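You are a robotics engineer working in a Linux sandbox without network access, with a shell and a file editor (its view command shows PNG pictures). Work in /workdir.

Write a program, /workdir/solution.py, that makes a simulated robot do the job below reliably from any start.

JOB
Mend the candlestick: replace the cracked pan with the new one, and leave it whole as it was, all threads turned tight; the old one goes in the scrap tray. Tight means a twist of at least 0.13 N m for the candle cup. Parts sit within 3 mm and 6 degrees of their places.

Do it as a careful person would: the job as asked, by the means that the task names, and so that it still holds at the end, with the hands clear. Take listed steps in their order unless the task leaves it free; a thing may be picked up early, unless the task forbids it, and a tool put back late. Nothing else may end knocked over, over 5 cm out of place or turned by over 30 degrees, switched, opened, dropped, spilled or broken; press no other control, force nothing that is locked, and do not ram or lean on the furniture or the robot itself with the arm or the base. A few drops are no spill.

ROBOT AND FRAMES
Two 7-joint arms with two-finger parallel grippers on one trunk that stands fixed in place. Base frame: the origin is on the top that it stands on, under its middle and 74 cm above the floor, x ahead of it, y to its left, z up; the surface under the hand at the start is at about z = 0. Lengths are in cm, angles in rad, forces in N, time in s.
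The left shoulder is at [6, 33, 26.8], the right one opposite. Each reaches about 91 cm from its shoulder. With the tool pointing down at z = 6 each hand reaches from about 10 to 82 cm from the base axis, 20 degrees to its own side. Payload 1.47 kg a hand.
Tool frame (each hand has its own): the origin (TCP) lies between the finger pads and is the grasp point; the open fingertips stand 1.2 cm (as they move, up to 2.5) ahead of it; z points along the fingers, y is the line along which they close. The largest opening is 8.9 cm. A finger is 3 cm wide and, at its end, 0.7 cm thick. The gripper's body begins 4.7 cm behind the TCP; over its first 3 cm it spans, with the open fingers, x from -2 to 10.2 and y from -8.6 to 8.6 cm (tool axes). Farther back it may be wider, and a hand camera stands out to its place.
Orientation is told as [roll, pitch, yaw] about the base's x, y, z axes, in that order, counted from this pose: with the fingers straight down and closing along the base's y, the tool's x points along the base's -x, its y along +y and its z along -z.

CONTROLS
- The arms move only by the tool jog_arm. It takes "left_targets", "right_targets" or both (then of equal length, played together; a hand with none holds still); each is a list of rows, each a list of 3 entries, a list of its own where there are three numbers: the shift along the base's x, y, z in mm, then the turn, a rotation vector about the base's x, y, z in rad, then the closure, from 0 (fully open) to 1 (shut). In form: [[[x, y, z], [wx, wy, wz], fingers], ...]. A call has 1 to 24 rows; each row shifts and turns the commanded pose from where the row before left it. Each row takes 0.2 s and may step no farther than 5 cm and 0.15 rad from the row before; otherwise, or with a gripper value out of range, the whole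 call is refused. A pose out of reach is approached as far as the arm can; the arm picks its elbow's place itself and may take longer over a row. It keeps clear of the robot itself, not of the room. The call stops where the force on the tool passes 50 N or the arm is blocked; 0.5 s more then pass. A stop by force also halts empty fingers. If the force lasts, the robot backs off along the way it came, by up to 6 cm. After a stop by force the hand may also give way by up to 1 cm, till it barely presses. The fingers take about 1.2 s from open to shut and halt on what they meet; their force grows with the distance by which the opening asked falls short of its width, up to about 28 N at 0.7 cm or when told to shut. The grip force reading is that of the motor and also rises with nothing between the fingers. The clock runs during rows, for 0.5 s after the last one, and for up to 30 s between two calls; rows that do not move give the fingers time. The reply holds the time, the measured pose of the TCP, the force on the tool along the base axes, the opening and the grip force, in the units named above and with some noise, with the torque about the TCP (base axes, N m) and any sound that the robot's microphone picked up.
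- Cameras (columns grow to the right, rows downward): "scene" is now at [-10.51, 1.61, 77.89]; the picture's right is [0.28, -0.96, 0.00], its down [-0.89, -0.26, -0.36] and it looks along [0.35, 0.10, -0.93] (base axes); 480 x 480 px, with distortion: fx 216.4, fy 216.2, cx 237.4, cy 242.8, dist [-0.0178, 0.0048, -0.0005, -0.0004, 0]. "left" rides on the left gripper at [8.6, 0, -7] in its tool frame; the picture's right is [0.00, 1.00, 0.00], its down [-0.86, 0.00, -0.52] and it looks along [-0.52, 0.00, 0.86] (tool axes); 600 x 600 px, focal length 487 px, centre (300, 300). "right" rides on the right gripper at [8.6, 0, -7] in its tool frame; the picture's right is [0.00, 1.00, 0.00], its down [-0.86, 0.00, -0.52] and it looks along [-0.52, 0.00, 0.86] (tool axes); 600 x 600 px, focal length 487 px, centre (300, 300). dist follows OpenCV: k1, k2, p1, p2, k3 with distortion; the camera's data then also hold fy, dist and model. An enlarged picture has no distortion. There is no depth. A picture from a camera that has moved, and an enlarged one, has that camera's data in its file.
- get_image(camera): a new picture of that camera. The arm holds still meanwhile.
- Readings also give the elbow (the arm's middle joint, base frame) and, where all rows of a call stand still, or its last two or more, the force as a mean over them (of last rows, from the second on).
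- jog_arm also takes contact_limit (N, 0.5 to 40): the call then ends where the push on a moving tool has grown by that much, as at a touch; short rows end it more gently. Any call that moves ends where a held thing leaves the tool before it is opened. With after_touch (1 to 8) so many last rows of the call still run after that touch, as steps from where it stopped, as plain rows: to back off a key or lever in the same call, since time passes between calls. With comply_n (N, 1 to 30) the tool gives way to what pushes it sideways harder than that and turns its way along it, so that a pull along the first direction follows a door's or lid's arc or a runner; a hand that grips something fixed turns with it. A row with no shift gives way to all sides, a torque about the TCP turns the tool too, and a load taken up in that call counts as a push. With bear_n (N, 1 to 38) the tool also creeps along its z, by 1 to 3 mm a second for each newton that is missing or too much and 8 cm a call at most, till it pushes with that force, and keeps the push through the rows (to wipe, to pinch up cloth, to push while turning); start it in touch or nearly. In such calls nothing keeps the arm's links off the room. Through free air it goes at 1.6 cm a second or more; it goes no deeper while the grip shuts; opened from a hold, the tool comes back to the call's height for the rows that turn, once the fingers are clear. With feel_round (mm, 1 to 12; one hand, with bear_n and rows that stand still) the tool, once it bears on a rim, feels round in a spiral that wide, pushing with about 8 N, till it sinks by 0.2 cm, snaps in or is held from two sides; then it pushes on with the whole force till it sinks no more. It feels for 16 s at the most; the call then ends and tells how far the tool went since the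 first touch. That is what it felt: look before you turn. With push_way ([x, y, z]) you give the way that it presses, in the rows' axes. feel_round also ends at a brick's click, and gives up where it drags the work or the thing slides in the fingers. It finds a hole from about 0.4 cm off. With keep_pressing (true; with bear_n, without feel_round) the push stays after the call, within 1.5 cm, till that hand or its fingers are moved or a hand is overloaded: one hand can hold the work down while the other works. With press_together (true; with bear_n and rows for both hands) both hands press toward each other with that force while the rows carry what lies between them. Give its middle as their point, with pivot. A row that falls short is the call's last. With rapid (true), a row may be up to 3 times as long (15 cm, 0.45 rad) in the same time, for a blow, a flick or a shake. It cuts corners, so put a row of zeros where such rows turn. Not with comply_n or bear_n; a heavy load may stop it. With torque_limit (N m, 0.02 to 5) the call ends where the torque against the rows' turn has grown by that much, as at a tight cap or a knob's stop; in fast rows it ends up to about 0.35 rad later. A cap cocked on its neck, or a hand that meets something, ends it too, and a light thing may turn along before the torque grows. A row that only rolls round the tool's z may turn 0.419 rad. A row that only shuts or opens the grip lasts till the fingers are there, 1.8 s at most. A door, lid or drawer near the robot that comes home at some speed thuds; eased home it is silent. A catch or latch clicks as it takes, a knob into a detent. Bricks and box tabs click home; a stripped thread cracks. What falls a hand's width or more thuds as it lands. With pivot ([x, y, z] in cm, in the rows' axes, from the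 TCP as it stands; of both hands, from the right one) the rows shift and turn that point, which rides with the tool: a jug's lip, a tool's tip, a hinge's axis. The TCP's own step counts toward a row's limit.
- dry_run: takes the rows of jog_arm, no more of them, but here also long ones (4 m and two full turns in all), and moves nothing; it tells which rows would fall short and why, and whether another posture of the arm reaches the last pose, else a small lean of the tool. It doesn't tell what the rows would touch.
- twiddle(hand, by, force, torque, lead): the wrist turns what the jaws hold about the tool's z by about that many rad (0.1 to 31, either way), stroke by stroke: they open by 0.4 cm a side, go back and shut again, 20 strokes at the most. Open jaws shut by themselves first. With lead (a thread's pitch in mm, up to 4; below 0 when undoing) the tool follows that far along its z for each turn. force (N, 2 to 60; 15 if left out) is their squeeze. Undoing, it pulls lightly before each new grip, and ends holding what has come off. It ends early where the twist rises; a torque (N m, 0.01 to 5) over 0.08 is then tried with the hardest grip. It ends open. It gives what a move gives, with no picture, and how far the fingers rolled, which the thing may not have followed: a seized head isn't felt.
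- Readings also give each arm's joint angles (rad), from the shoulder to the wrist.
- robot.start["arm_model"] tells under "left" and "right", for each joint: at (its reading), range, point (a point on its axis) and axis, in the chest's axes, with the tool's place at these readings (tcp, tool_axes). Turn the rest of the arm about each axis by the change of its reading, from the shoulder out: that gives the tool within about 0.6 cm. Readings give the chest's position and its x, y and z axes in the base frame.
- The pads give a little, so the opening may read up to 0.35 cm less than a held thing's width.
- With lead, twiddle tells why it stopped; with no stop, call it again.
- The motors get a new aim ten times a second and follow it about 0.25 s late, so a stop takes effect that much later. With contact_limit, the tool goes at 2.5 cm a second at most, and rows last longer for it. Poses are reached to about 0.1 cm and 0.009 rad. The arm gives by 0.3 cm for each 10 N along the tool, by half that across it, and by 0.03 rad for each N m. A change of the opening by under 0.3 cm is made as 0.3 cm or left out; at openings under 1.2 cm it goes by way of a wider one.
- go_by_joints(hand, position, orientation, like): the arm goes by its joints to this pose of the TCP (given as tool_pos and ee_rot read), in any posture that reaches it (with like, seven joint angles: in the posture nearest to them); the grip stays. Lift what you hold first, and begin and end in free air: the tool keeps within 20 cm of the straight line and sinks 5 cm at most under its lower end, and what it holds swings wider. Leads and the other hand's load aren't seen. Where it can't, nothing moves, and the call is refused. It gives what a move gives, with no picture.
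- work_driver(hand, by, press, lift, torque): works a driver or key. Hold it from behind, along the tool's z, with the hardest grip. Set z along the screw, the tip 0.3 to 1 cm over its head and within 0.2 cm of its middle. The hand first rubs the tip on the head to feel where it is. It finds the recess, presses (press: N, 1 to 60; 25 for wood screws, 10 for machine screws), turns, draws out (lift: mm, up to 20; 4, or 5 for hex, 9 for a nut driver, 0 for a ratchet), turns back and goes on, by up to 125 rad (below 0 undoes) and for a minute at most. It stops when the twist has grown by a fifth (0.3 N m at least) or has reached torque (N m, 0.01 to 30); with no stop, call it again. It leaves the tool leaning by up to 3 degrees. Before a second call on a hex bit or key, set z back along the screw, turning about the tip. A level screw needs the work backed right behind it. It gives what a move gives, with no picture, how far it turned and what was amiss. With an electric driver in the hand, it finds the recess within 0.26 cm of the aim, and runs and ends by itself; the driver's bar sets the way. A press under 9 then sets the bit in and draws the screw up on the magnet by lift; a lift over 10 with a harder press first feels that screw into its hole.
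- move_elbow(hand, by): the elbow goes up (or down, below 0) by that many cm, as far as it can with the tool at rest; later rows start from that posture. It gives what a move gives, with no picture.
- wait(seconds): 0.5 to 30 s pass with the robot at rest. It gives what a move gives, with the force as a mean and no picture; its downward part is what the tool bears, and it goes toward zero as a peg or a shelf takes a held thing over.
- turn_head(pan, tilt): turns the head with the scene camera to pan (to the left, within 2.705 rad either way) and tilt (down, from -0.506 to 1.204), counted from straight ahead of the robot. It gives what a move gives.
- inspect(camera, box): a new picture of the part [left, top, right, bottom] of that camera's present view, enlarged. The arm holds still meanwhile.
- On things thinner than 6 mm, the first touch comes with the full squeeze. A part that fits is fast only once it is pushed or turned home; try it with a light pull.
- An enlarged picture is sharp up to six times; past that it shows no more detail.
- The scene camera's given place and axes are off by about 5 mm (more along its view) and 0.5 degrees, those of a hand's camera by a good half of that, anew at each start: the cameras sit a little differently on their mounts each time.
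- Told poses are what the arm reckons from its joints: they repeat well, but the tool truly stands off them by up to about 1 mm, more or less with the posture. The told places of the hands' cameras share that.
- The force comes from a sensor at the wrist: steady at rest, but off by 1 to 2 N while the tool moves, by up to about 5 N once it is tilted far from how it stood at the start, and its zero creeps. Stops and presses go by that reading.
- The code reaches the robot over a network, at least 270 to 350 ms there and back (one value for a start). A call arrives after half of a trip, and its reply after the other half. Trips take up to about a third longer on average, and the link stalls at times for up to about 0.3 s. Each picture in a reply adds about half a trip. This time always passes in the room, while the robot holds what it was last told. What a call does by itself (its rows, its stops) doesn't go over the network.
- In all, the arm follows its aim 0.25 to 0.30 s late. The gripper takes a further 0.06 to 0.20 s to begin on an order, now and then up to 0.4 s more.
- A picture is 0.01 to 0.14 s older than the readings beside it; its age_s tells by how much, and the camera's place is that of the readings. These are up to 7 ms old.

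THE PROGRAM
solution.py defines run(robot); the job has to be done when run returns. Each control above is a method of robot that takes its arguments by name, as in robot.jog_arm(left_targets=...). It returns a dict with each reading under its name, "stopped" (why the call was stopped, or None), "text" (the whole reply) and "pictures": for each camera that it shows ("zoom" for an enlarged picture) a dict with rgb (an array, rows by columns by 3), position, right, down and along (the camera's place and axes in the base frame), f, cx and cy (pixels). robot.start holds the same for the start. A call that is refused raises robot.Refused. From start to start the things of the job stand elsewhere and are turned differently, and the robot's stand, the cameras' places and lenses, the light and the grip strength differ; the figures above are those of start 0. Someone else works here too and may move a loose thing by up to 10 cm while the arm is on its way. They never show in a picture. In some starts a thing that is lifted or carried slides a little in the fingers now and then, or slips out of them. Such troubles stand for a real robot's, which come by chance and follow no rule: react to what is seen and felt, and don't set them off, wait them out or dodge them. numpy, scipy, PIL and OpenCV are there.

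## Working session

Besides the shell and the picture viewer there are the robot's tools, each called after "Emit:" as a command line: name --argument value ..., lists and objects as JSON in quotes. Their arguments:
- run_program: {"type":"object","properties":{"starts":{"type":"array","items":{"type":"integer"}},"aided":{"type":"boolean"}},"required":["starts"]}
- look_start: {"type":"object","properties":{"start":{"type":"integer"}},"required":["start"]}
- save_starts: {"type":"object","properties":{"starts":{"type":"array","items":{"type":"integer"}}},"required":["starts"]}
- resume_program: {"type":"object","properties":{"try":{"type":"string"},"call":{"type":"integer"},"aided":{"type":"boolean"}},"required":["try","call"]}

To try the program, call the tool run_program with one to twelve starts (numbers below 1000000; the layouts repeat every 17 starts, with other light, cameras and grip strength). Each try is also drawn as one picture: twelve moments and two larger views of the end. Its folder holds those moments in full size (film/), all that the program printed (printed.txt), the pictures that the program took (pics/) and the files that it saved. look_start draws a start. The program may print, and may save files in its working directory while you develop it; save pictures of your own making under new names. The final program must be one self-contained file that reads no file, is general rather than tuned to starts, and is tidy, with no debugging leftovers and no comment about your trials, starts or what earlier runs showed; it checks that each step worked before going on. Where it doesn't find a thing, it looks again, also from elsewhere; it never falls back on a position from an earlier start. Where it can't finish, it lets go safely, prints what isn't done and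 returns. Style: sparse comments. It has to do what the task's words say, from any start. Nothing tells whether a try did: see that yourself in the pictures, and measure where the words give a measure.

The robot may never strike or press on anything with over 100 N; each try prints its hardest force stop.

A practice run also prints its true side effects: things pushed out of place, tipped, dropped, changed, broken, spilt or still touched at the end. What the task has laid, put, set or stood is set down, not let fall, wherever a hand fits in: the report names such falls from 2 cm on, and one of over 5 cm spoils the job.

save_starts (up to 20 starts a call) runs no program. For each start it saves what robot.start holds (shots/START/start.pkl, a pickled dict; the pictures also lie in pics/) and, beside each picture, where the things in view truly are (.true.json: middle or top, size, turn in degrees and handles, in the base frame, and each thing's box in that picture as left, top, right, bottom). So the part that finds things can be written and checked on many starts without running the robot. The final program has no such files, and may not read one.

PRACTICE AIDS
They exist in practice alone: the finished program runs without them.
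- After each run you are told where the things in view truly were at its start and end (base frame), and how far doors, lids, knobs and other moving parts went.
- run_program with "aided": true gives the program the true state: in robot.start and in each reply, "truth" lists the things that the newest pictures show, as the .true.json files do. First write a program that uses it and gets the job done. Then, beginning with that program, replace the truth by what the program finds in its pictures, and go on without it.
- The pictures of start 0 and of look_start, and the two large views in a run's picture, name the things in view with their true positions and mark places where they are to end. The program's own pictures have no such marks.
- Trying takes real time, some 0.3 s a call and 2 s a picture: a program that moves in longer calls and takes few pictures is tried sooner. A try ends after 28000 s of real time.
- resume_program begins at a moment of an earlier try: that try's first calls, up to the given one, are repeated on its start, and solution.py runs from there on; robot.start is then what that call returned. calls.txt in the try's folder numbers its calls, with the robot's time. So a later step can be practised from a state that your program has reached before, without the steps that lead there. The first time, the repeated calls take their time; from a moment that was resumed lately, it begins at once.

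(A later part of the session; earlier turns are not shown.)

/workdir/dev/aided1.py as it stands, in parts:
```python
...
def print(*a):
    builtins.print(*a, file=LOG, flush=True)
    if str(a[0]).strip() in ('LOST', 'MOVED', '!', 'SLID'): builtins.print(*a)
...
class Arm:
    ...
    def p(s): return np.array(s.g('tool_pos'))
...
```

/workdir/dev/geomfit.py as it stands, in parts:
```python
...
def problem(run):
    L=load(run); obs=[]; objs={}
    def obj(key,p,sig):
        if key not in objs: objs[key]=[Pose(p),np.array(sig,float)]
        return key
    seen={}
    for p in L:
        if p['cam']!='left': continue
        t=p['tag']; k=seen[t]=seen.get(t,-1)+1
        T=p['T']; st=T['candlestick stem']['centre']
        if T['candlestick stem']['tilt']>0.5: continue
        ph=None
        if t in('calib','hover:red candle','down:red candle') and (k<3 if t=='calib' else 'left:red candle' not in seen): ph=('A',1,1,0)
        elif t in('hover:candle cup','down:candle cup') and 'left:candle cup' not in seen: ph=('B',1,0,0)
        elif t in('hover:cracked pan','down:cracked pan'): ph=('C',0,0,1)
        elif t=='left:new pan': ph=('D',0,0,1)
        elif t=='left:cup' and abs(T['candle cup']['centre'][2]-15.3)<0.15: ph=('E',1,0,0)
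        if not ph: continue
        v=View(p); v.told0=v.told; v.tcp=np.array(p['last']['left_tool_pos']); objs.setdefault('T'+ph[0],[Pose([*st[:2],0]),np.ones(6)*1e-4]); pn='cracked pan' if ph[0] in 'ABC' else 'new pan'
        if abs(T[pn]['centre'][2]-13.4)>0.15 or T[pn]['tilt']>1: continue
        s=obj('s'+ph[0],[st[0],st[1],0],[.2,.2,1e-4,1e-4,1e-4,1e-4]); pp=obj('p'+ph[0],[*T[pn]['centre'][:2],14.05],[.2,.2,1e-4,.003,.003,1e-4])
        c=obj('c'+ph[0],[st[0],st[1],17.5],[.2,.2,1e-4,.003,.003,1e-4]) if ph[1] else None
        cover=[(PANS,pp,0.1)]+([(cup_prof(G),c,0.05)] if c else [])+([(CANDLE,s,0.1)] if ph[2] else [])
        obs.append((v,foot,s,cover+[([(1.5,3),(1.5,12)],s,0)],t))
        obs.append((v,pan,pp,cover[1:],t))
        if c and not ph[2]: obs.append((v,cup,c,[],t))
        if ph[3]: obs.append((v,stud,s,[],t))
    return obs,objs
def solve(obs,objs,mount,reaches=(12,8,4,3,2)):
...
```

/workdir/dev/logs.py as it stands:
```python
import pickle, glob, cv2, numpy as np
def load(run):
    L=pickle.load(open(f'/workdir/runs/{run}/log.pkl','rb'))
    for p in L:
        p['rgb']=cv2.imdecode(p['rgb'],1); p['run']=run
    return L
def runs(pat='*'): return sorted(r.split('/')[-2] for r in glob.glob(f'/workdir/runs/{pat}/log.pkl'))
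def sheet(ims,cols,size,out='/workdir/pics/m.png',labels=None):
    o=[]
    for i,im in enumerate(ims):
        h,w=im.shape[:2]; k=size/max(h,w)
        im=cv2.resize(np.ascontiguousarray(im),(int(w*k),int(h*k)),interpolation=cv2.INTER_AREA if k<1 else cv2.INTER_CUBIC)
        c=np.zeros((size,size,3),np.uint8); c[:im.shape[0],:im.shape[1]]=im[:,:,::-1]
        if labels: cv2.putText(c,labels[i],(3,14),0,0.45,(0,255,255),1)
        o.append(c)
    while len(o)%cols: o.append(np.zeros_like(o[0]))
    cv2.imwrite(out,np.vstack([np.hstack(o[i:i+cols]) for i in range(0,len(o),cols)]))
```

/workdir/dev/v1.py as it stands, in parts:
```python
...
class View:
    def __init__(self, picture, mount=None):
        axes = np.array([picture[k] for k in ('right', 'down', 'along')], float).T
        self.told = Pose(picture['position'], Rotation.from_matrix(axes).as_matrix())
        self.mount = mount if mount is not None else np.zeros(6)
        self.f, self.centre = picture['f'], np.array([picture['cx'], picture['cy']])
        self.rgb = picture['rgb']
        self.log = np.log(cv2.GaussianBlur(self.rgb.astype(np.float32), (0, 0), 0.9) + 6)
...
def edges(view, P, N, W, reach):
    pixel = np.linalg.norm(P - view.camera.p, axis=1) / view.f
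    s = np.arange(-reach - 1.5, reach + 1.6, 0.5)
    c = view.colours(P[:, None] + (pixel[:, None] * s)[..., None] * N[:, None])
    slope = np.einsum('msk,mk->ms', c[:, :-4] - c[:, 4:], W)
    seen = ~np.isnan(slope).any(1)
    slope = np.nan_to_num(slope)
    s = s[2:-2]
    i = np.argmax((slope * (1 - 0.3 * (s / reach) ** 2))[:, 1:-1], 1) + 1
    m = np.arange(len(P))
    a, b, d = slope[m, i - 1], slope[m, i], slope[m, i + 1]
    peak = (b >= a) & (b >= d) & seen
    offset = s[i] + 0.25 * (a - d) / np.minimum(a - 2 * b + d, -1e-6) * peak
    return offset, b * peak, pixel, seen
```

View /workdir/pics/m.png

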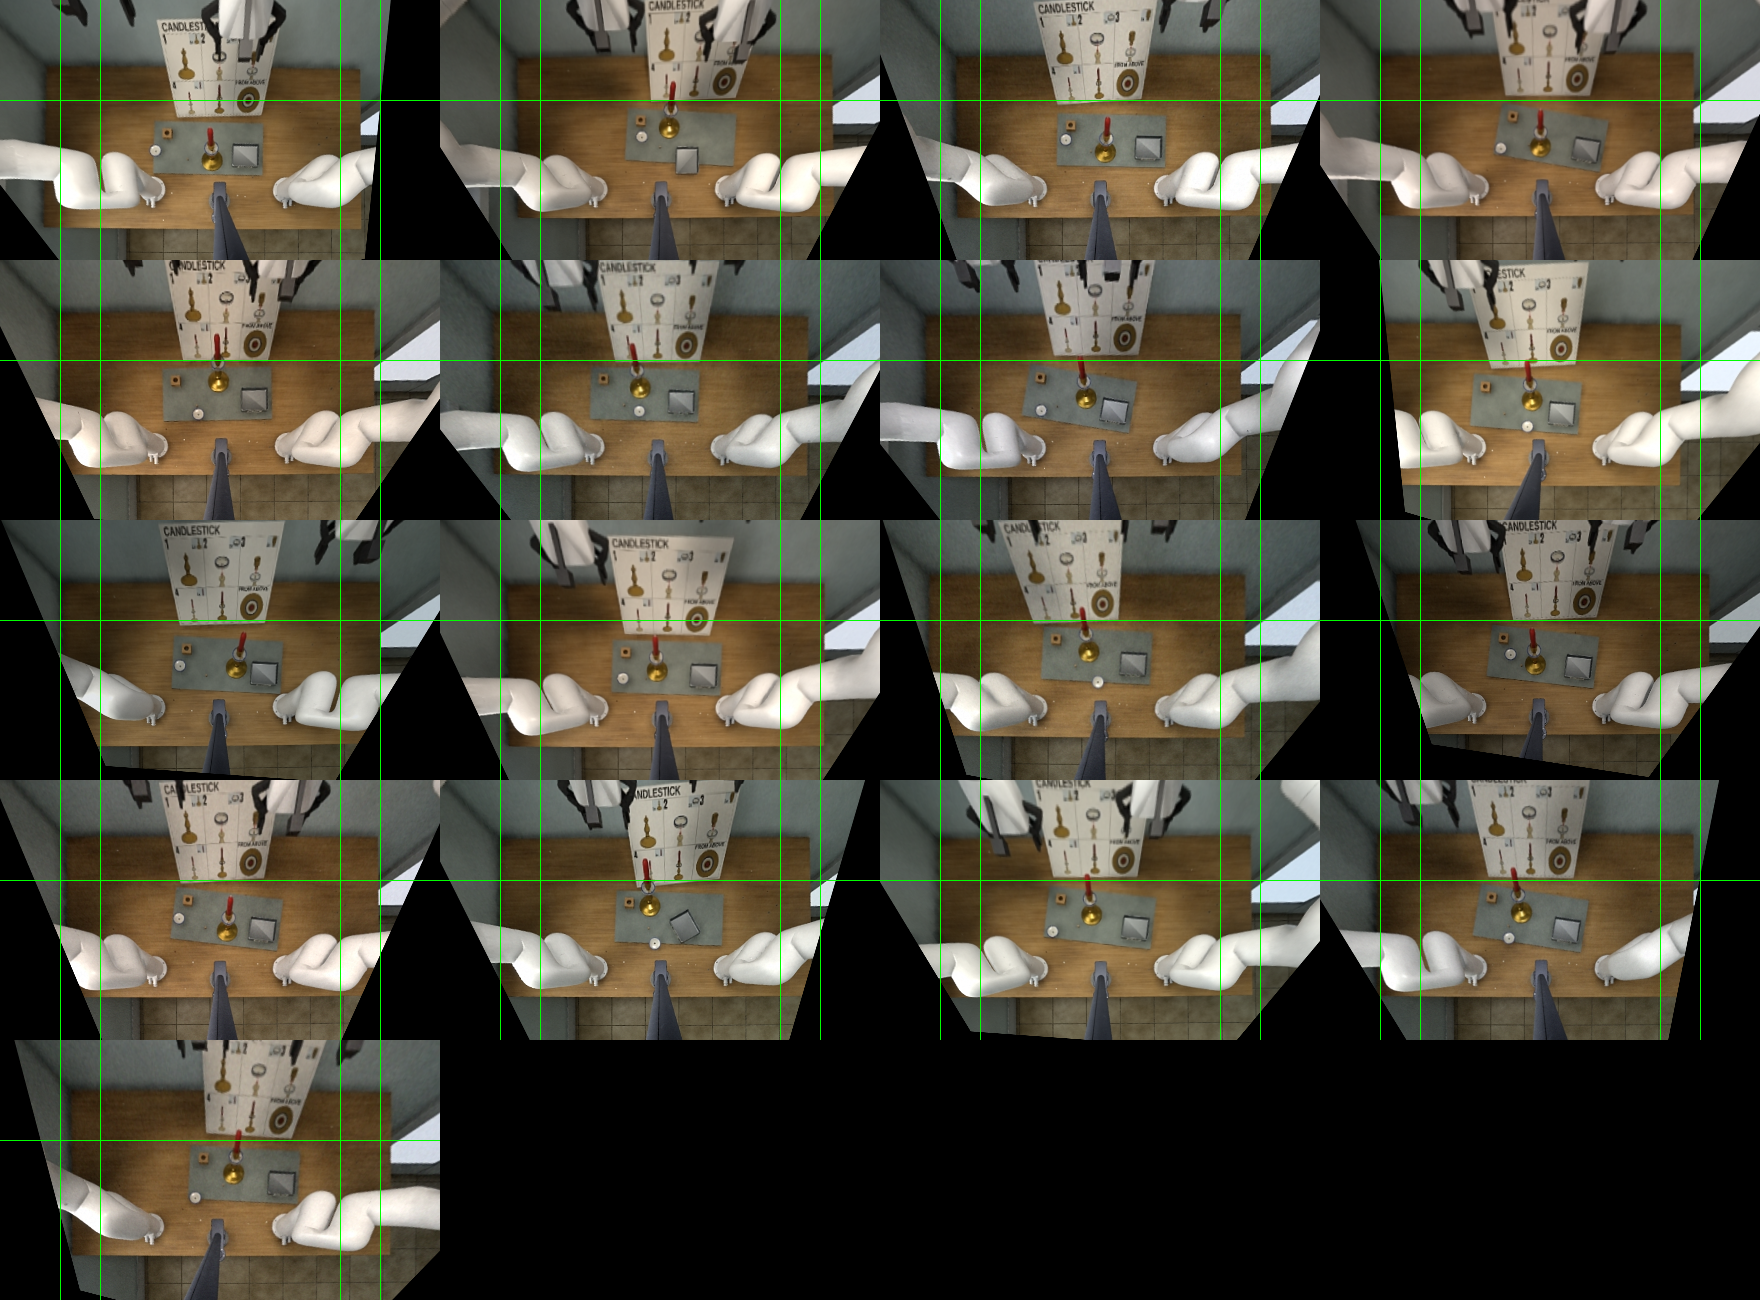

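```bash
cd /workdir; cat > dev/src/a_vision.py <<'E'
"""Mend the candlestick: swap the cracked pan for the new one and screw it together again."""
import cv2
import numpy as np
from scipy.spatial.transform import Rotation

X, Y, Z = np.eye(3)

# Colour contrasts, as weights on log RGB.
LIGHT = np.array([1, 1, 1]) / 3
BRASS = np.array([0, 1.0, -1])
BLUE = np.array([-0.7, -0.3, 1])
RED = np.array([1.0, -1, 0])
WOOD = np.array([1.0, -0.5, -0.5])

# Round parts as (radius, height) in cm from their undersides.
FOOT = [(0, 0.08), (5.15, 0.08), (5.15, 0.46), (0, 1.3)]
COLUMN = [(1.5, 1.3), (1.5, 11.8)]
STUD = [(0.365, 12.2), (0.365, 13.15), (0.277, 13.37), (0, 13.37)]
PAN = [(1.2, 0), (2.88, 0.55), (2.88, 1.37)]
CUP = [(0, 0), (0.9, 0), (0.9, 1.4), (1.39, 1.73), (1.39, 4.16), (1.51, 4.31), (1.51, 4.41), (0, 4.41)]
CANDLE = [(0, 0), (0.8, 0), (0.98, 1.5), (0.98, 10.0), (0.4, 11.1), (0, 11.1)]
PAN_SEAT, CUP_SEAT, CANDLE_SEAT = 11.8, 12.19, 14.2
BOARD_TOP, TRAY_FLOOR, TRAY_RIM, BLOCK_TOP = 0.9, 0.4, 2.6, 2.0
BLOCK_ON_BOARD, PEG_ON_BOARD = (-20, 6, 0), (-10, -6, 0)


def unit(v):
    return v / np.maximum(np.linalg.norm(v, axis=-1, keepdims=True), 1e-9)


def turn(vector):
    return Rotation.from_rotvec(vector).as_matrix()


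def turn_vector(matrix):
    return Rotation.from_matrix(matrix).as_rotvec()


def swing(a, b):
    """The shortest turn that takes direction a to b, as a rotation vector."""
    axis = np.cross(a, b)
    return unit(axis) * np.arctan2(np.linalg.norm(axis), a @ b)


def heading(angle):
    return np.stack([np.cos(angle), np.sin(angle), 0 * angle], -1)


def bearing(v):
    return np.arctan2(v[1], v[0])


def wrap(angle):
    return (angle + np.pi) % (2 * np.pi) - np.pi


def apart(a, b):
    return np.linalg.norm((np.asarray(a) - b)[..., :2], axis=-1)


def at_height(p, z):
    return np.array([p[0], p[1], z])


def circle(n):
    return heading(np.arange(n) * 2 * np.pi / n)


def lattice(a, half_a, b, half_b, step):
    u, v = (np.arange(-round(h / step), round(h / step) + 1) * step for h in (half_a, half_b))
    return u[:, None, None] * a + v[None, :, None] * b


class Pose:
    def __init__(self, p, R=np.eye(3)):
        self.p, self.R = np.array(p, float), R

    def __call__(self, points):
        return self.p + np.asarray(points, float) @ self.R.T

    def __matmul__(self, other):
        return Pose(self(other.p), self.R @ other.R)

    def __add__(self, shift):
        return Pose(self.p + shift, self.R)

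    def inverse(self):
        return Pose(-self.R.T @ self.p, self.R.T)

    def turned(self, vector, about):
        R = turn(vector)
        return Pose(about + R @ (self.p - about), R @ self.R)

    def raised(self, height):
        return self + height * self.axis

    @property
    def axis(self):
        return self.R[:, 2]

    @property
    def lean(self):
        return np.arccos(np.clip(self.R[2, 2], -1, 1))


class View:
    """A picture with its camera. mount corrects the told camera pose and may be refined later."""

    def __init__(self, picture, mount):
        axes = np.array([picture[k] for k in ('right', 'down', 'along')], float).T
        self.told, self.mount = Pose(picture['position'], turn(turn_vector(axes))), mount
        self.f, self.centre = picture['f'], np.array([picture['cx'], picture['cy']]) - 0.5
        self.log = np.log(cv2.GaussianBlur(picture['rgb'].astype(np.float32), (0, 0), 0.9) + 6)

    @property
    def camera(self):
        return self.told @ Pose(self.mount[:3], turn(self.mount[3:]))

    def project(self, points):
        q = self.camera.inverse()(points)
        return self.centre + self.f * q[..., :2] / np.maximum(q[..., 2:], 0.5)

    def colours(self, points):
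        return cv2.remap(self.log, self.project(points).astype(np.float32), None, cv2.INTER_LINEAR,
                         borderValue=(np.nan,) * 3)

    def pixel(self, points):
        return np.linalg.norm(points - self.camera.p, axis=-1) / self.f


# Shapes: functions of the eye's place that give rows of (point, tangent, outward, inner colour).

def arc(radius, height, colour, eye, first=0, last=180, n=72):
    angles = (np.arange(n) + 0.5) * 360 / n - 180
    angles = angles[(abs(angles) >= first) & (abs(angles) <= last)]
    return [(radius * o + height * Z, np.cross(Z, o), o, colour) for o in heading(np.radians(angles) + bearing(eye))]


def hidden(points, eye, profile, margin=0.1, start=0.3):
    radii, heights = np.array(profile, float).T
    q = points[:, None] + unit(eye - points)[:, None] * np.arange(start, 28, 0.15)[:, None]
    radius = np.interp(q[..., 2], heights + np.arange(len(heights)) * 1e-6, radii, -9, -9)
    return (np.hypot(q[..., 0], q[..., 1]) < radius + margin).any(1)


def outline(profile, colour, eye, step):
    """The silhouette of a round part."""
    corners = np.array(profile, float)
    sides = np.diff(corners, axis=0)
    normals = unit(sides[:, ::-1] * [1, -1])
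    away, rows = np.hypot(*eye[:2]), []
    for i, ((r, z), (dr, dz), (nr, nz)) in enumerate(zip(corners, sides, normals)):
        if i and sides[i - 1] @ normals[i] > 0:
            angles = np.linspace(-np.pi, np.pi, int(2 * np.pi * r / step), endpoint=False)
            facing = normals[i - 1:i + 1] @ [away * np.cos(angles) - r, eye[2] - z + 0 * angles] > 0
            mr, mz = normals[i - 1] + normals[i]
            rows += [(r * o + z * Z, np.cross(Z, o), mr * o + mz * Z, colour)
                     for o in heading(angles[facing[0] != facing[1]] + bearing(eye))]
        reach = nr * r - nz * (eye[2] - z)
        if abs(reach) < nr * away:
            n = int(np.hypot(dr, dz) / step / 1.5)
            for o in heading(np.arccos(reach / (nr * away)) * np.array([1, -1]) + bearing(eye)):
                along = dr * o + dz * Z
                rows += [(r * o + z * Z + along * (k + 0.5) / n, along, nr * o + nz * Z, colour) for k in range(n)]
    inner = hidden(np.array([row[0] + 0.08 * unit(row[2]) for row in rows]), eye, profile, 0, -6)
    return [row for row, skip in zip(rows, inner) if not skip]


def uncovered(rows, eye, covers):
    points = np.array([row[0] for row in rows])
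    skip = np.zeros(len(rows), bool)
    for profile, height in covers:
        skip |= hidden(points - height * Z, eye - height * Z, profile)
    return [row for row, s in zip(rows, skip) if not s]


def stacked(shape, height, eye):
    return [(row[0] + height * Z, *row[1:]) for row in shape(eye - height * Z)]


def pan_shape(eye):
    return (arc(2.624, 1.365, -BLUE, eye) + arc(2.88, 1.365, BLUE, eye, 100) + arc(2.86, 1.1, BLUE, eye, 0, 70))


def cup_shape(eye):
    return outline(CUP, BRASS, eye, 0.12) + (arc(1.17, 4.41, -LIGHT, eye, n=48) if eye[2] > 6 else [])


def candle_shape(eye):
    return outline(CANDLE, RED, eye, 0.15)


def stud_shape(eye):
    return outline(STUD, BRASS, eye, 0.06)


def block_shape(eye):
    rim = arc(1.175, BLOCK_TOP, -LIGHT, eye, n=36)
    for o in circle(4):
        along = np.cross(Z, o)
        height = 0 if o @ eye > 2.2 else BLOCK_TOP
        rim += [(2.2 * o + s * along + height * Z, along, o, WOOD) for s in np.linspace(-1.8, 1.8, 9)]
    return rim


def stem_shape(pan=False, cup=False, candle=False):
    """The stem with the parts that are on it."""
    layers = [(lambda eye: outline(FOOT, BRASS, eye, 0.3), COLUMN, 0)]
    layers += [(pan_shape, PAN, PAN_SEAT)] * pan + [(cup_shape, CUP, CUP_SEAT)] * cup
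    layers += [(candle_shape, CANDLE, CANDLE_SEAT)] * candle

    def shape(eye):
        rows = []
        for i, (part, _, height) in enumerate(layers):
            rows += uncovered(stacked(part, height, eye), eye, [layer[1:] for layer in layers[i + (i > 0):]])
        return rows
    return shape


def edge_samples(view, shape, pose):
    eye = view.camera.p
    points, tangents, outward, colours = np.array(shape(pose.inverse()(eye))).transpose(1, 0, 2)
    points = pose(points)
    normals = unit(np.cross(tangents @ pose.R.T, points - eye))
    normals *= np.sign(np.sum(normals * (outward @ pose.R.T), 1, keepdims=True))
    return points, normals, colours


def find_edges(view, points, normals, colours, reach):
    """Offset in pixels and strength of the best edge across each sample."""
    s = np.arange(-reach - 1.5, reach + 1.6, 0.5)
    seen = view.colours(points[:, None] + (view.pixel(points)[:, None] * s)[..., None] * normals[:, None])
    slope, s = np.einsum('msk,mk->ms', seen[:, :-4] - seen[:, 4:], colours), s[2:-2]
    slope[np.isnan(slope).any(1)] = 0
    i = np.argmax((slope * (1 - 0.3 * (s / reach) ** 2))[:, 1:-1], 1) + 1
    before, peak, after = (slope[np.arange(len(i)), i + k] for k in (-1, 0, 1))
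    good = (peak >= before) & (peak >= after)
    return s[i] + good * 0.25 * (before - after) / np.minimum(before - 2 * peak + after, -1e-6), peak * good


def scan(view, shape, pose, a, half_a, b, half_b):
    """The best shift of a shape over a patch spanned by directions a and b."""
    points, normals, colours = edge_samples(view, shape, pose)
    step = max(3 * view.pixel(points).mean(), np.sqrt(half_a * half_b) / 25)
    shifts = lattice(a, half_a, b, half_b, step).reshape(-1, 1, 3)
    inner, outer = (view.colours(points + shifts + side * step * normals) for side in (-0.8, 0.8))
    score = np.tanh(np.nan_to_num(np.sum((inner - outer) * colours, 2)) / 0.4).mean(1)
    return pose + shifts[np.argmax(score), 0]


def fit(views, shape, pose, spread, frame=None, calibrate=False, reaches=(7, 4, 2.5, 2)):
    """Fit a pose to the edges in the views; gives it and the share of its edges that were found.

    spread: how far it may shift (cm) and turn (rad) in frame. With calibrate the camera mount is fitted too."""
    frame, mount = frame or Pose(pose.p), views[0].mount
    prior = 1 / np.maximum([*spread, *np.repeat([0.3, 0.006], 3) * calibrate], 1e-5) ** 2
    total, start = np.r_[np.zeros(6), mount * calibrate], pose
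    for reach in reaches:
        rows, offsets, weights = [], [], []
        for view in views:
            points, normals, colours = edge_samples(view, shape, pose)
            offset, strength = find_edges(view, points, normals, colours, reach)
            slopes = [sign * v @ f.R for sign, f in ((1, frame), (-1, view.camera))
                      for v in (normals, np.cross(points - f.p, normals))]
            rows.append(np.hstack(slopes) / view.pixel(points)[:, None])
            offsets.append(offset)
            weights.append(np.clip((strength - 0.06) / 0.15, 0, 1))
        rows, offsets, weights = map(np.concatenate, (rows, offsets, weights))
        step = np.zeros(12)
        for scale in np.maximum(reach / np.array([1.5, 2, 3, 3]), 0.8):
            w = 0.5 * weights / (1 + ((offsets - rows @ step) / scale) ** 2) ** 2
            step = np.linalg.solve(rows.T @ (rows * w[:, None]) + np.diag(prior), rows.T @ (w * offsets) - prior * total)
        total += step
        pose = start.turned(frame.R @ total[3:6], frame.p) + frame.R @ total[:3]
        if calibrate:
            mount[:] = total[6:]
    return pose, np.mean(weights * (abs(offsets - rows @ step) < 1.3))


# Flat patterns for wide searches: rows of (place a, place b, colour that is stronger at a than at b).

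def round_pattern(inner, outer, colour, n=24):
    return [(inner * o, outer * o, colour) for o in circle(n)]


def box_pattern(half_x, half_y, inner, outer, colour, n):
    rows = []
    for o, half, other in ((X, half_x, half_y), (-X, half_x, half_y), (Y, half_y, half_x), (-Y, half_y, half_x)):
        for s in np.linspace(-0.8, 0.8, n) * other:
            rows.append((*((half + d) * o + s * np.cross(Z, o) for d in (inner, outer)), colour))
    return rows


FOOT_PATTERN = round_pattern(4.4, 6.0, BRASS / 0.8)
BLOCK_PATTERN = round_pattern(1.7, 3.9, WOOD / 0.4, 16) + round_pattern(1.7, 0.3, LIGHT / 0.4, 8)
BOARD_PATTERN = box_pattern(27, 13, -1.5, 1.5, -WOOD / 0.4, 10) + [
    (a + BLOCK_ON_BOARD, b + BLOCK_ON_BOARD, c) for a, b, c in round_pattern(1.7, 4.5, WOOD / 0.4, 8)]


class Plan:
    """A view redrawn from above at one height, over a patch of the table."""

    def __init__(self, view, centre, half_x, half_y, step, border):
        self.step, self.border = step, int(round(border / step))
        self.points = centre + lattice(X, half_x + border, Y, half_y + border, step)
        self.colours = view.colours(self.points)

    def shifted(self, layer, shift=(0, 0)):
        i, j = (self.border + int(round(s / self.step)) for s in shift[:2])
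        return layer[i:i + len(layer) - 2 * self.border, j:j + layer.shape[1] - 2 * self.border]

    def best(self, score, allowed=None):
        places = self.shifted(self.points)
        if allowed:
            score = np.where(allowed(places), score, -1)
        i = np.unravel_index(np.argmax(score), score.shape)
        return places[i], score[i]

    def match(self, pattern, angle=0.0):
        R, layers, score = turn(angle * Z), {}, 0
        for a, b, colour in pattern:
            if tuple(colour) not in layers:
                layers[tuple(colour)] = self.colours @ colour.astype(np.float32)
            layer = layers[tuple(colour)]
            score = score + np.nan_to_num(np.tanh(self.shifted(layer, R @ a) - self.shifted(layer, R @ b)))
        return score / len(pattern)


def find_board(view, centre, half_x, half_y):
    plan = Plan(view, at_height(centre, BOARD_TOP), half_x, half_y, 0.5, 33)
    found = [(*plan.best(plan.match(BOARD_PATTERN, a)), a) for a in np.radians(np.arange(0, 360, 2.5))]
    place, score, angle = max(found, key=lambda f: f[1])
    return Pose(place, turn(angle * Z)), score


def find_foot(view, centre, half_x, half_y, allowed=None):
    plan = Plan(view, at_height(centre, BOARD_TOP + 0.3), half_x, half_y, 0.25, 6.5)
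    place, score = plan.best(plan.match(FOOT_PATTERN), allowed)
    return Pose(at_height(place, BOARD_TOP)), score


def find_block(view, centre, half):
    plan = Plan(view, at_height(centre, BOARD_TOP + BLOCK_TOP), half, half, 0.1, 4.2)
    place, score = plan.best(plan.match(BLOCK_PATTERN))
    return at_height(place, BOARD_TOP), score


def find_pan(view, centre, half_x, half_y, allowed=None):
    """Look for a thin blue ring, with room for a lean."""
    plan = Plan(view, at_height(centre, BOARD_TOP + 1.2), half_x, half_y, 0.1, 4)
    blue = np.nan_to_num(plan.colours @ BLUE, nan=9).astype(np.float32)
    blue = cv2.GaussianBlur(blue, (0, 0), 1)
    line = cv2.morphologyEx(blue, cv2.MORPH_TOPHAT, np.ones((9, 9), np.uint8)) * (blue < 2)
    line = np.tanh(np.maximum(line - 0.05, 0) / 0.15)
    near = cv2.dilate(line, cv2.getStructuringElement(cv2.MORPH_ELLIPSE, (9, 9)))
    score = np.mean([0.7 * plan.shifted(near, 2.75 * o) + 0.3 * plan.shifted(line, 2.75 * o)
                     - 0.5 * plan.shifted(line, 1.6 * o) for o in circle(32)], 0)
    place, score = plan.best(score, allowed)
    return Pose(at_height(place, BOARD_TOP)), score


def find_tray(view, centre, half_x, half_y, allowed=None):
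    """Look for the four straight edges of the rim round a grey floor."""
    plan = Plan(view, at_height(centre, BOARD_TOP + TRAY_RIM), half_x, half_y, 0.25, 9)
    light, wood = (cv2.GaussianBlur((plan.colours @ c).astype(np.float32), (0, 0), 0.7) for c in (LIGHT, WOOD))
    dx, dy = np.nan_to_num(np.gradient(light))
    floor = cv2.blur(np.nan_to_num(wood, nan=1.0), (25, 25))
    floor = plan.shifted(np.clip(floor - np.nanpercentile(wood, 15) - 0.1, 0, 0.5))
    found = []
    for angle in np.radians(np.arange(0, 180, 4)):
        c, s = np.cos(angle), np.sin(angle)
        along, across = abs(c * dx + s * dy), abs(c * dy - s * dx)
        sides = []
        for o, half, other, edge in ((heading(angle), 6.35, 4.2, along - across),
                                     (heading(angle + np.pi / 2), 5.35, 5.2, across - along)):
            edge = cv2.blur(np.tanh(edge / 0.08), (3, 3))
            sides += [np.mean([plan.shifted(edge, sign * half * o + t * np.cross(Z, o))
                               for t in np.linspace(-other, other, 9)], 0) for sign in (1, -1)]
        found.append((*plan.best((np.mean(sides, 0) + np.min(sides, 0)) / 2 - floor, allowed), angle))
    place, score, angle = max(found, key=lambda f: f[1])
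    return Pose(at_height(place, BOARD_TOP), turn(angle * Z)), score
E
cat > dev/t_scene.py <<'E'
import sys,time; sys.path[:0]=['dev','dev/src']
from logs import *
from a_vision import *
for r in runs(sys.argv[1] if len(sys.argv)>1 else '*'):
    L=load(r); p=L[0]; T={}
    for q in L[::-1]: T.update({k:v for k,v in q['T'].items() if k not in p['T']}) if q is not p else T.update(q['T'])
    v=View(p,np.zeros(6)); t=time.time(); c=np.array([29.,0,0])
    b,sb=find_board(v,c,14,18); t1=time.time()
    on=lambda m: lambda P: (abs(b.inverse()(P)[...,:2])<np.array([27,13])+m).all(-1)
    f,sf=find_foot(v,c,22,40,on(4)); t2=time.time()
    def okpan(P): return on(8)(P)&(apart(P,f.p)>6)
    n,sn=find_pan(v,c,22,40,okpan); t3=time.time()
    y,sy=find_tray(v,c,22,40,on(8)); t4=time.time()
    e=lambda P,k: '%4.1f'%apart(P.p,np.array(T[k].get('centre',T[k].get('top'))))
    ay=lambda P,k,m: '%3.0f'%((np.degrees(bearing(P.R[:,0]))-T[k]['yaw']+m/2)%m-m/2)
    print(r,'board',e(b,'candlestick project board'),ay(b,'candlestick project board',360),'%.2f'%sb,'| foot',e(f,'candlestick stem'),'%.2f'%sf,'| pan',e(n,'new pan'),'%.2f'%sn,'| tray',e(y,'scrap tray'),ay(y,'scrap tray',180),'%.2f'%sy,np.round([t1-t,t2-t1,t3-t2,t4-t3],1))
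E
python3 dev/t_scene.py
```

```text
011_start0 board  1.5  -2 0.83 | foot  1.5 0.60 | pan  0.8 0.73 | tray  2.5  -1 0.51 [0.2 0.  0.2 0.3]
011_start4 board  1.3   2 0.85 | foot  1.1 0.80 | pan  1.0 0.81 | tray  0.4  -3 0.50 [0.2 0.  0.1 0.3]
012_start1 board  1.0  -1 0.81 | foot  0.8 0.79 | pan  0.9 0.61 | tray  1.0   1 0.74 [0.2 0.  0.1 0.3]
012_start10 board  0.3   0 0.83 | foot  1.0 0.79 | pan  0.7 0.54 | tray  1.9   1 0.49 [0.2 0.  0.1 0.3]
012_start11 board  1.8   1 0.83 | foot  0.4 0.68 | pan  0.7 0.96 | tray  1.5   0 0.54 [0.2 0.  0.1 0.3]
012_start12 board  0.9  -0 0.85 | foot  0.6 0.62 | pan  0.6 0.84 | tray  2.3   1 0.52 [0.2 0.  0.1 0.3]
012_start13 board  0.4  -0 0.82 | foot  0.9 0.80 | pan  0.7 0.73 | tray  1.2  -1 0.45 [0.2 0.  0.1 0.3]
012_start14 board  0.8   2 0.84 | foot  1.4 0.74 | pan  0.9 0.72 | tray  2.0   1 0.51 [0.3 0.  0.1 0.3]
012_start2 board  0.7  -0 0.84 | foot  0.7 0.64 | pan  0.5 0.85 | tray  1.8  -4 0.55 [0.2 0.  0.1 0.3]
012_start5 board  1.6   1 0.84 | foot  0.6 0.78 | pan  0.9 0.60 | tray  1.3  -1 0.51 [0.2 0.  0.1 0.3]
012_start6 board  0.5   0 0.85 | foot  0.7 0.75 | pan  0.3 0.76 | tray  0.3   0 0.59 [0.2 0.  0.1 0.3]
012_start7 board  0.4  -4 0.83 | foot  0.4 0.72 | pan  0.6 0.71 | tray  0.5  -2 0.49 [0.2 0.  0.1 0.3]
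012_start8 board  1.2  -2 0.83 | foot  1.1 0.66 | pan  0.8 0.92 | tray  1.2   1 0.55 [0.2 0.  0.1 0.3]
012_start9 board  0.2  -0 0.85 | foot  0.9 0.61 | pan  0.9 0.64 | tray  0.5   0 0.49 [0.2 0.  0.1 0.3]
013_start15 board  0.7  -1 0.83 | foot  0.6 0.80 | pan  0.5 0.81 | tray  1.3  -1 0.54 [0.2 0.  0.1 0.3]
013_start16 board  1.4   0 0.84 | foot  1.0 0.78 | pan  1.4 0.70 | tray  1.7   1 0.49 [0.2 0.  0.1 0.3]
013_start17 board  1.1  -2 0.84 | foot  0.9 0.61 | pan  0.6 0.59 | tray  0.9  -1 0.48 [0.2 0.  0.1 0.3]
013_start18 board  1.8  -1 0.71 | foot  1.0 0.80 | pan  0.7 0.90 | tray  1.2   1 0.66 [0.2 0.  0.1 0.3]
013_start19 board  0.2  -0 0.85 | foot  0.7 0.63 | pan  0.5 0.70 | tray  1.3   0 0.54 [0.2 0.  0.1 0.4]
013_start20 board  0.5   0 0.83 | foot  0.9 0.65 | pan  0.4 0.86 | tray  1.8   0 0.51 [0.2 0.  0.1 0.3]
013_start21 board  1.4  -1 0.86 | foot  1.7 0.81 | pan  1.4 0.92 | tray  1.0  -3 0.56 [0.2 0.  0.1 0.3]
013_start22 board  1.4   1 0.85 | foot  0.9 0.80 | pan  0.8 0.91 | tray  0.8  -1 0.53 [0.2 0.  0.1 0.3]
013_start23 board  0.6   0 0.85 | foot  1.3 0.77 | pan  1.1 0.82 | tray  1.0   0 0.54 [0.2 0.  0.1 0.3]
013_start24 board  1.5  -1 0.83 | foot  1.2 0.68 | pan  0.6 0.67 | tray  1.9  -2 0.52 [0.2 0.  0.1 0.3]
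013_start25 board  0.3  -2 0.85 | foot  0.9 0.66 | pan  0.1 0.90 | tray  1.5  -3 0.56 [0.2 0.  0.1 0.3]
013_start26 board  0.8  -0 0.84 | foot  0.5 0.62 | pan  0.3 0.71 | tray  1.9   0 0.49 [0.4 0.  0.1 0.3]
014_start34 board  1.2  -2 0.78 | foot  0.7 0.62 | pan  0.2 0.87 | tray  1.9  -1 0.50 [0.2 0.  0.1 0.3]
014_start37 board  1.3   0 0.84 | foot  1.1 0.68 | pan  1.0 0.92 | tray  2.0   0 0.50 [0.2 0.  0.1 0.3]
014_start39 board  1.3   1 0.85 | foot  1.2 0.78 | pan  0.9 0.67 | tray  0.6  -1 0.55 [0.2 0.  0.1 0.3]
014_start40 board  0.6   0 0.85 | foot  0.9 0.77 | pan  0.9 0.68 | tray  1.9   0 0.51 [0.2 0.  0.1 0.3]
014_start45 board  1.3   1 0.85 | foot  0.6 0.66 | pan  0.6 0.77 | tray  1.8   0 0.48 [0.3 0.  0.1 0.3]
014_start46 board  1.3  -0 0.85 | foot  1.1 0.63 | pan  1.3 0.73 | tray  1.7   1 0.48 [0.2 0.  0.1 0.3]
```

```bash
cd /workdir; cat > /tmp/a.py <<'E'
import sys,time; sys.path[:0]=['dev','dev/src']
from logs import *
from a_vision import *
ims=[];i2=[]
for r in runs()[::2][:16]:
    L=load(r); ps=[p for p in L if p['tag']=='carried:cracked pan']
    if not ps: continue
    p=ps[0]; v=View(p,np.zeros(6)); t=p['T']['scrap tray']; c=np.array(t.get('centre',t.get('top')))
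    P,s=find_tray(v,c,5,5); print(r,np.round(P.p-c,1)[:2],'%.2f'%s)
    ims.append(p['rgb'][:400,100:500]); b=v.log[:400,100:500]@BLUE; b=np.clip(128+500*(b-np.median(b[:100])),0,255).astype(np.uint8); i2.append(np.dstack([b]*3))
sheet(ims[:7]+i2[:7]+ims[7:14]+i2[7:14],7,260)
E
python3 /tmp/a.py
```

```text
011_start0 [0.5 0.8] 0.64
012_start11 [0.5 0.2] 0.51
012_start13 [0. 0.] 0.70
012_start2 [0.5 0. ] 0.51
012_start6 [0.2 0. ] 0.65
012_start8 [0.2 0.2] 0.53
013_start15 [-0.8 -0.2] 0.62
013_start17 [0.2 0.2] 0.53
013_start19 [0.  0.2] 0.63
013_start21 [-0.2 -0.2] 0.61
013_start23 [-0.2 -0.2] 0.73
013_start25 [0.2 0.5] 0.57
014_start34 [0.2 0. ] 0.62
014_start39 [0.  0.5] 0.67
014_start45 [2. 0.] 0.52
```

View /workdir/pics/m.png

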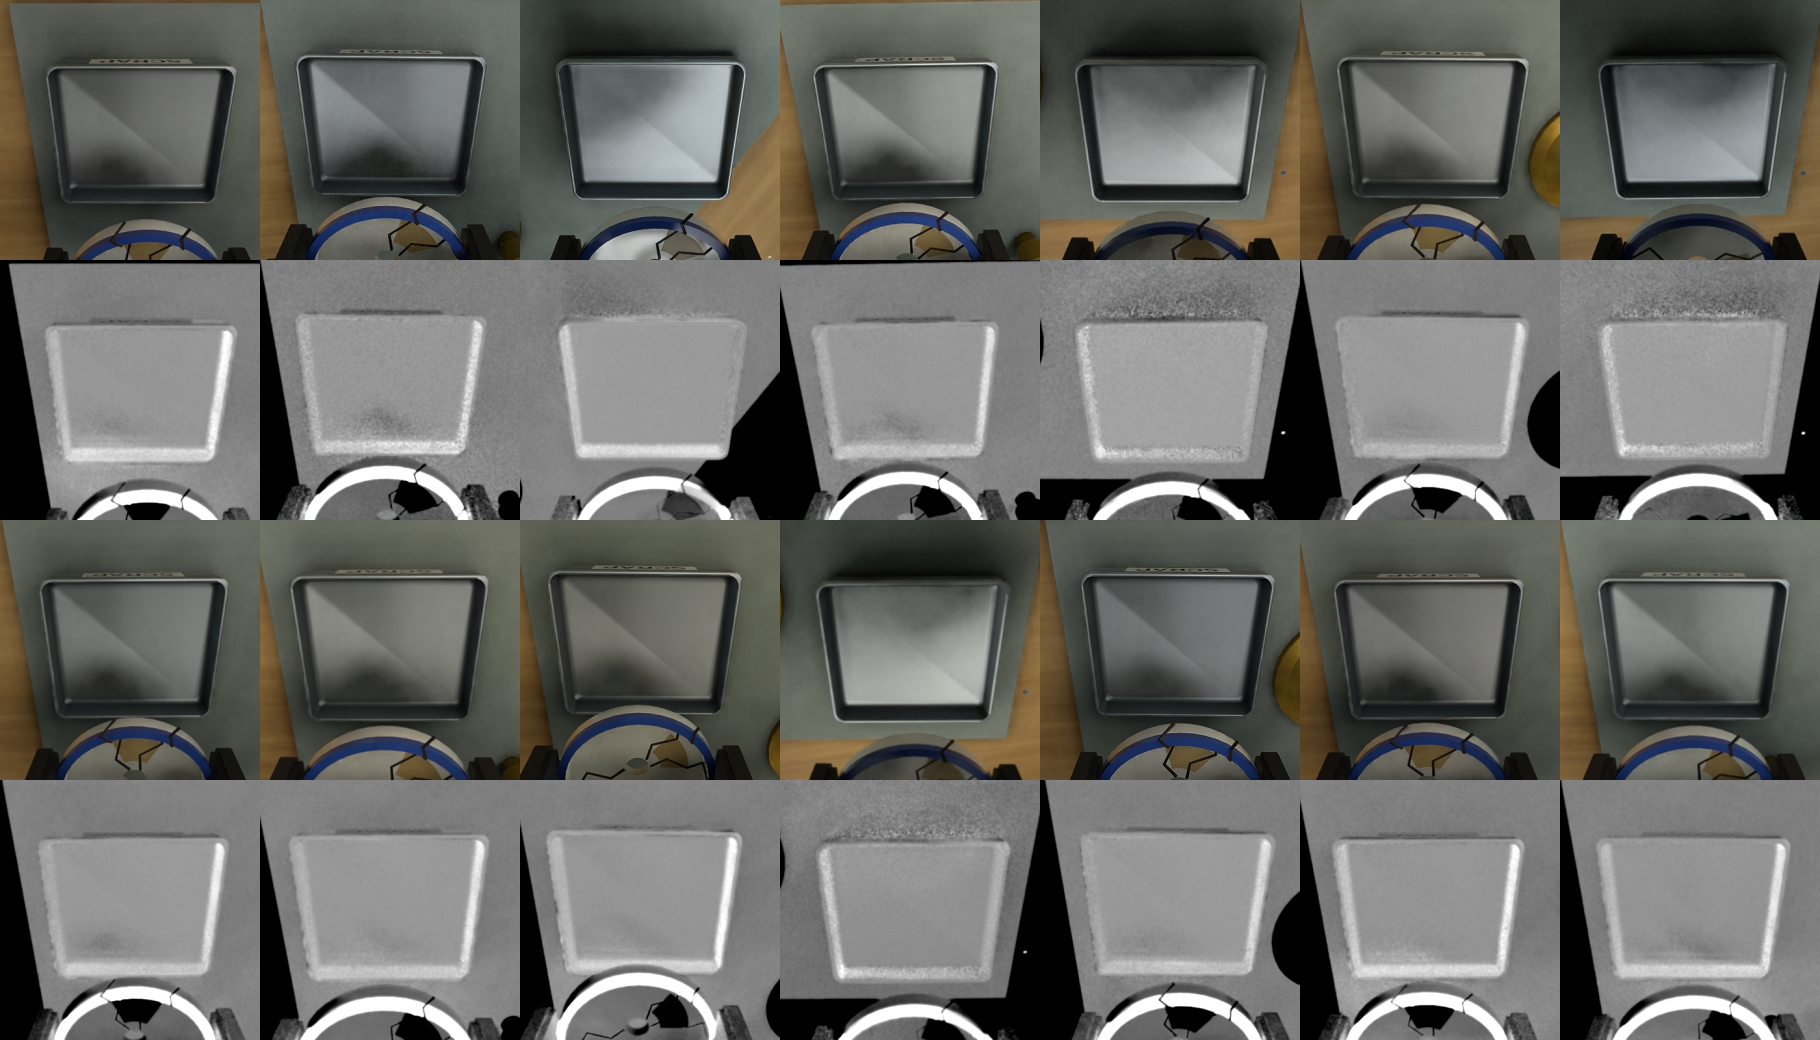

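```bash
cd /workdir; python3 - <<'E'
s=open('dev/src/a_vision.py').read()
s=s[:s.index("def find_tray")]+'''def find_tray(view, centre, half_x, half_y, allowed=None):
    plan = Plan(view, at_height(centre, BOARD_TOP + TRAY_RIM), half_x, half_y, 0.2, 9.5)
    place, score, angle = plan.best_turned(TRAY_PATTERN, range(0, 180, 4), allowed)
    return Pose(at_height(place, BOARD_TOP), turn(angle * Z)), score
'''
s=s.replace('''    found = [(*plan.best(plan.match(BOARD_PATTERN, a)), a) for a in np.radians(np.arange(0, 360, 2.5))]
    place, score, angle = max(found, key=lambda f: f[1])
''','''    place, score, angle = plan.best_turned(BOARD_PATTERN, range(0, 360, 2))
''')
s=s.replace('''        return score / len(pattern)
''','''        return score / len(pattern)

    def best_turned(self, pattern, degrees, allowed=None):
        return max(((*self.best(self.match(pattern, a), allowed), a) for a in np.radians(degrees)), key=lambda f: f[1])
''')
s=s.replace("BOARD_PATTERN = ","TRAY_PATTERN = (box_pattern(6.35, 5.35, -0.7, 0.9, -BRASS / 0.07, 8)\n                + box_pattern(6.35, 5.35, 0, -0.6, LIGHT / 0.3, 6))\nBOARD_PATTERN = ",1)
open('dev/src/a_vision.py','w').write(s)
E
python3 dev/t_scene.py | cut -d'|' -f4 | tr '\n' ';'; echo
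cat > /tmp/a.py <<'E'
import sys,time; sys.path[:0]=['dev','dev/src']
from logs import *
from a_vision import *
for r in runs():
    L=load(r); ps=[p for p in L if p['tag']=='carried:cracked pan']
    if not ps: continue
    p=ps[0]; v=View(p,np.zeros(6)); t=p['T']['scrap tray']; c=np.array(t.get('centre',t.get('top')))
    P,s=find_tray(v,c,5,5); P2,s2=find_tray(v,c,25,25,lambda P:apart(P,c)>5); print(np.round(P.p-c,1)[:2],'%.2f %.2f'%(s,s2),end='; ')
E
python3 /tmp/a.py
```

```text
 tray  1.0  -1 0.62 [0.3 0.  0.2 0.8]; tray  1.2   1 0.63 [0.3 0.  0.1 0.9]; tray  0.8   1 0.64 [0.3 0.  0.1 0.8]; tray  0.8   1 0.65 [0.3 0.  0.1 0.8]; tray  0.9   0 0.65 [0.3 0.  0.1 0.8]; tray  0.6   1 0.67 [0.4 0.  0.1 0.8]; tray  0.3  -1 0.62 [0.3 0.  0.2 0.9]; tray  0.6   1 0.65 [0.3 0.  0.1 0.8]; tray  0.4   0 0.68 [0.3 0.  0.1 0.8]; tray  1.1  -1 0.63 [0.4 0.  0.1 0.8]; tray  0.4   0 0.63 [0.4 0.  0.1 1. ]; tray  0.6  -2 0.61 [0.3 0.  0.1 0.9]; tray  0.5   1 0.61 [0.4 0.  0.1 0.9]; tray  1.3   0 0.64 [0.3 0.  0.2 0.9]; tray  0.5  -1 0.60 [0.3 0.  0.1 0.9]; tray  0.8   1 0.67 [0.3 0.  0.1 1. ]; tray  0.6  -1 0.62 [0.3 0.  0.1 0.9]; tray  0.9   1 0.66 [0.3 0.  0.1 0.9]; tray  0.9   0 0.68 [0.4 0.  0.1 0.9]; tray  0.1   0 0.64 [0.3 0.  0.1 0.9]; tray  1.5   1 0.65 [0.3 0.  0.1 0.8]; tray  0.9  -1 0.61 [0.3 0.  0.1 0.8]; tray  1.0   0 0.66 [0.3 0.  0.2 0.8]; tray  0.6  -2 0.63 [0.3 0.  0.1 0.8]; tray  0.1   1 0.64 [0.3 0.  0.1 0.9]; tray  0.8   0 0.64 [0.5 0.  0.1 1. ]; tray  0.4  -1 0.66 [0.4 0.  0.2 1.1]; tray  1.1   0 0.69 [0.4 0.  0.2 0.9]; tray  1.5  -1 0.62 [0.3 0.  0.1 0.8]; tray  0.8   0 0.68 [0.3 0.  0.1 0.9]; tray  0.7   0 0.63 [0.3 0.  0.1 0.8]; tray  1.3   1 0.65 [0.3 0.  0.1 0.8];
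[0.2 0.6] 0.79 0.44; [-0.4  0.2] 0.80 0.43; [-0.8 -0.2] 0.81 0.51; [-0.6  0.2] 0.84 0.51; [-0.4 -0.2] 0.79 0.43; [-0.2  0.4] 0.80 0.50; [-0.2  0.4] 0.85 0.49; [-0.2  0. ] 0.85 0.47; [-0.2 -0.2] 0.83 0.47; [-0.4  0. ] 0.72 0.46; [-0.6 -0.2] 0.79 0.44; [-0.6  0. ] 0.73 0.42; [-0.4 -0.2] 0.82 0.48; [-0.2  0. ] 0.72 0.48; [-0.2  0.2] 0.51 0.40; [-0.4  0.2] 0.82 0.41; [0.2 0.4] 0.84 0.42; [-0.4  0.2] 0.59 0.45; [-0.8  0.4] 0.82 0.52; [-0.8 -0.6] 0.65 0.46; [-0.2  0. ] 0.81 0.46; [-0.2 -0.2] 0.72 0.46; [-0.4 -0.2] 0.72 0.45; [-0.6  0.4] 0.74 0.43; [-0.2  0. ] 0.85 0.49; [-0.4  0. ] 0.81 0.45; [-0.4  0.2] 0.87 0.51; [-0.4  0.2] 0.77 0.44; [-0.2  0.2] 0.75 0.51; [0.  0.2] 0.81 0.40; [ 0.  -0.2] 0.78 0.47; 
```

```bash
cd /workdir; cat > dev/tl.py <<'E'
import sys,time; sys.path[:0]=['dev','dev/src']
from logs import *
from a_vision import *
DOWN=np.diag([-1.,1,-1])
def tool(p): s=p['cam']; return Pose(p['last'][s+'_tool_pos'],Rotation.from_euler('xyz',p['last'][s+'_ee_rot']).as_matrix()@DOWN)
def calib(L,tag='calib'):
    m=np.zeros(6); ps=[p for p in L if p['tag'] in('calib','ringA') and p['cam']=='left'][:4]; vs=[View(p,m) for p in ps]
    c=np.array(ps[0]['T']['candlestick stem']['centre'])
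    f=Pose(np.mean([find_foot(v,c,3,3)[0].p for v in vs],0))
    f,q=fit(vs,stem_shape(),f,[1,1,0,0,0,0],calibrate=True,reaches=(12,8,4))
    f,q=fit(vs,stem_shape(True,False,True),f,[1,1,0,0,0,0],calibrate=True,reaches=(12,8,4,3,2))
    return m,f,q,vs
def draw(p,v,items,box=(0,0,600),size=600):
    x,y,s=box; K=size/s; im=(255*(p['rgb'][y:y+s,x:x+s]/255.)**0.6).astype(np.uint8); im=cv2.resize(im,(size,size),interpolation=cv2.INTER_CUBIC)
    for sh,po in items:
        for q in v.project(edge_samples(v,sh,po)[0]): cv2.circle(im,tuple(np.round(((q+.5-[x,y])*K-0.5)*16).astype(int)),16,(0,255,0),-1,cv2.LINE_AA,4)
    return im
E
cat > /tmp/a.py <<'E'
import sys; sys.path[:0]=['dev']
from tl import *
ims=[]
for r in runs()[::3]:
    L=load(r); t=time.time(); m,f,q,vs=calib(L); c=np.array(L[1]['T']['candlestick stem']['centre'])
    print(r,np.round(m[:3],2),np.round(np.degrees(m[3:]),2),np.round(f.p-c,2)[:2],'%.2f'%q,'%.1fs'%(time.time()-t))
    if len(ims)<8:
        p=[p for p in L if p['tag']=='carried:red candle'][0]; v=View(p,m); T=tool(p)
        po=Pose(T.p-[0,0,8.4])
        ims.append(draw(p,v,[(candle_shape,po)],(220,240,160),450))
sheet(ims,4,450)
E
python3 /tmp/a.py
```

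```text
011_start0 [-0.57 -0.45 -0.05] [-0.07  0.02  0.15] [-0.06  0.01] 0.55 0.3s
012_start10 [0.18 0.3  0.13] [0.21 0.15 0.05] [-0.17 -0.01] 0.54 0.3s
012_start13 [-0.25 -0.08 -0.08] [0.08 0.18 0.16] [-0.06  0.12] 0.55 0.3s
012_start5 [ 0.24 -0.16 -0.19] [-0.03  0.04 -0.02] [-0.03  0.1 ] 0.52 0.3s
012_start8 [0.12 0.08 0.14] [0.15 0.1  0.03] [-0.07 -0.06] 0.47 0.3s
013_start16 [-0.15  0.08  0.42] [-0.14  0.22  0.16] [0.1  0.07] 0.50 0.3s
013_start19 [0.13 0.03 0.87] [ 0.06  0.01 -0.01] [-0.    0.16] 0.46 0.3s
013_start22 [ 0.08 -0.05 -0.12] [-0.26 -0.14 -0.11] [ 0.08 -0.07] 0.51 0.3s
013_start25 [-0.33  0.09  0.29] [-0.14 -0.03  0.03] [0.   0.08] 0.57 0.3s
014_start37 [ 0.14  0.19 -0.29] [-0.11 -0.18 -0.15] [ 0.01 -0.05] 0.55 0.4s
014_start45 [-0.2  -0.17  0.13] [0.31 0.15 0.15] [0.13 0.15] 0.51 0.4s
```

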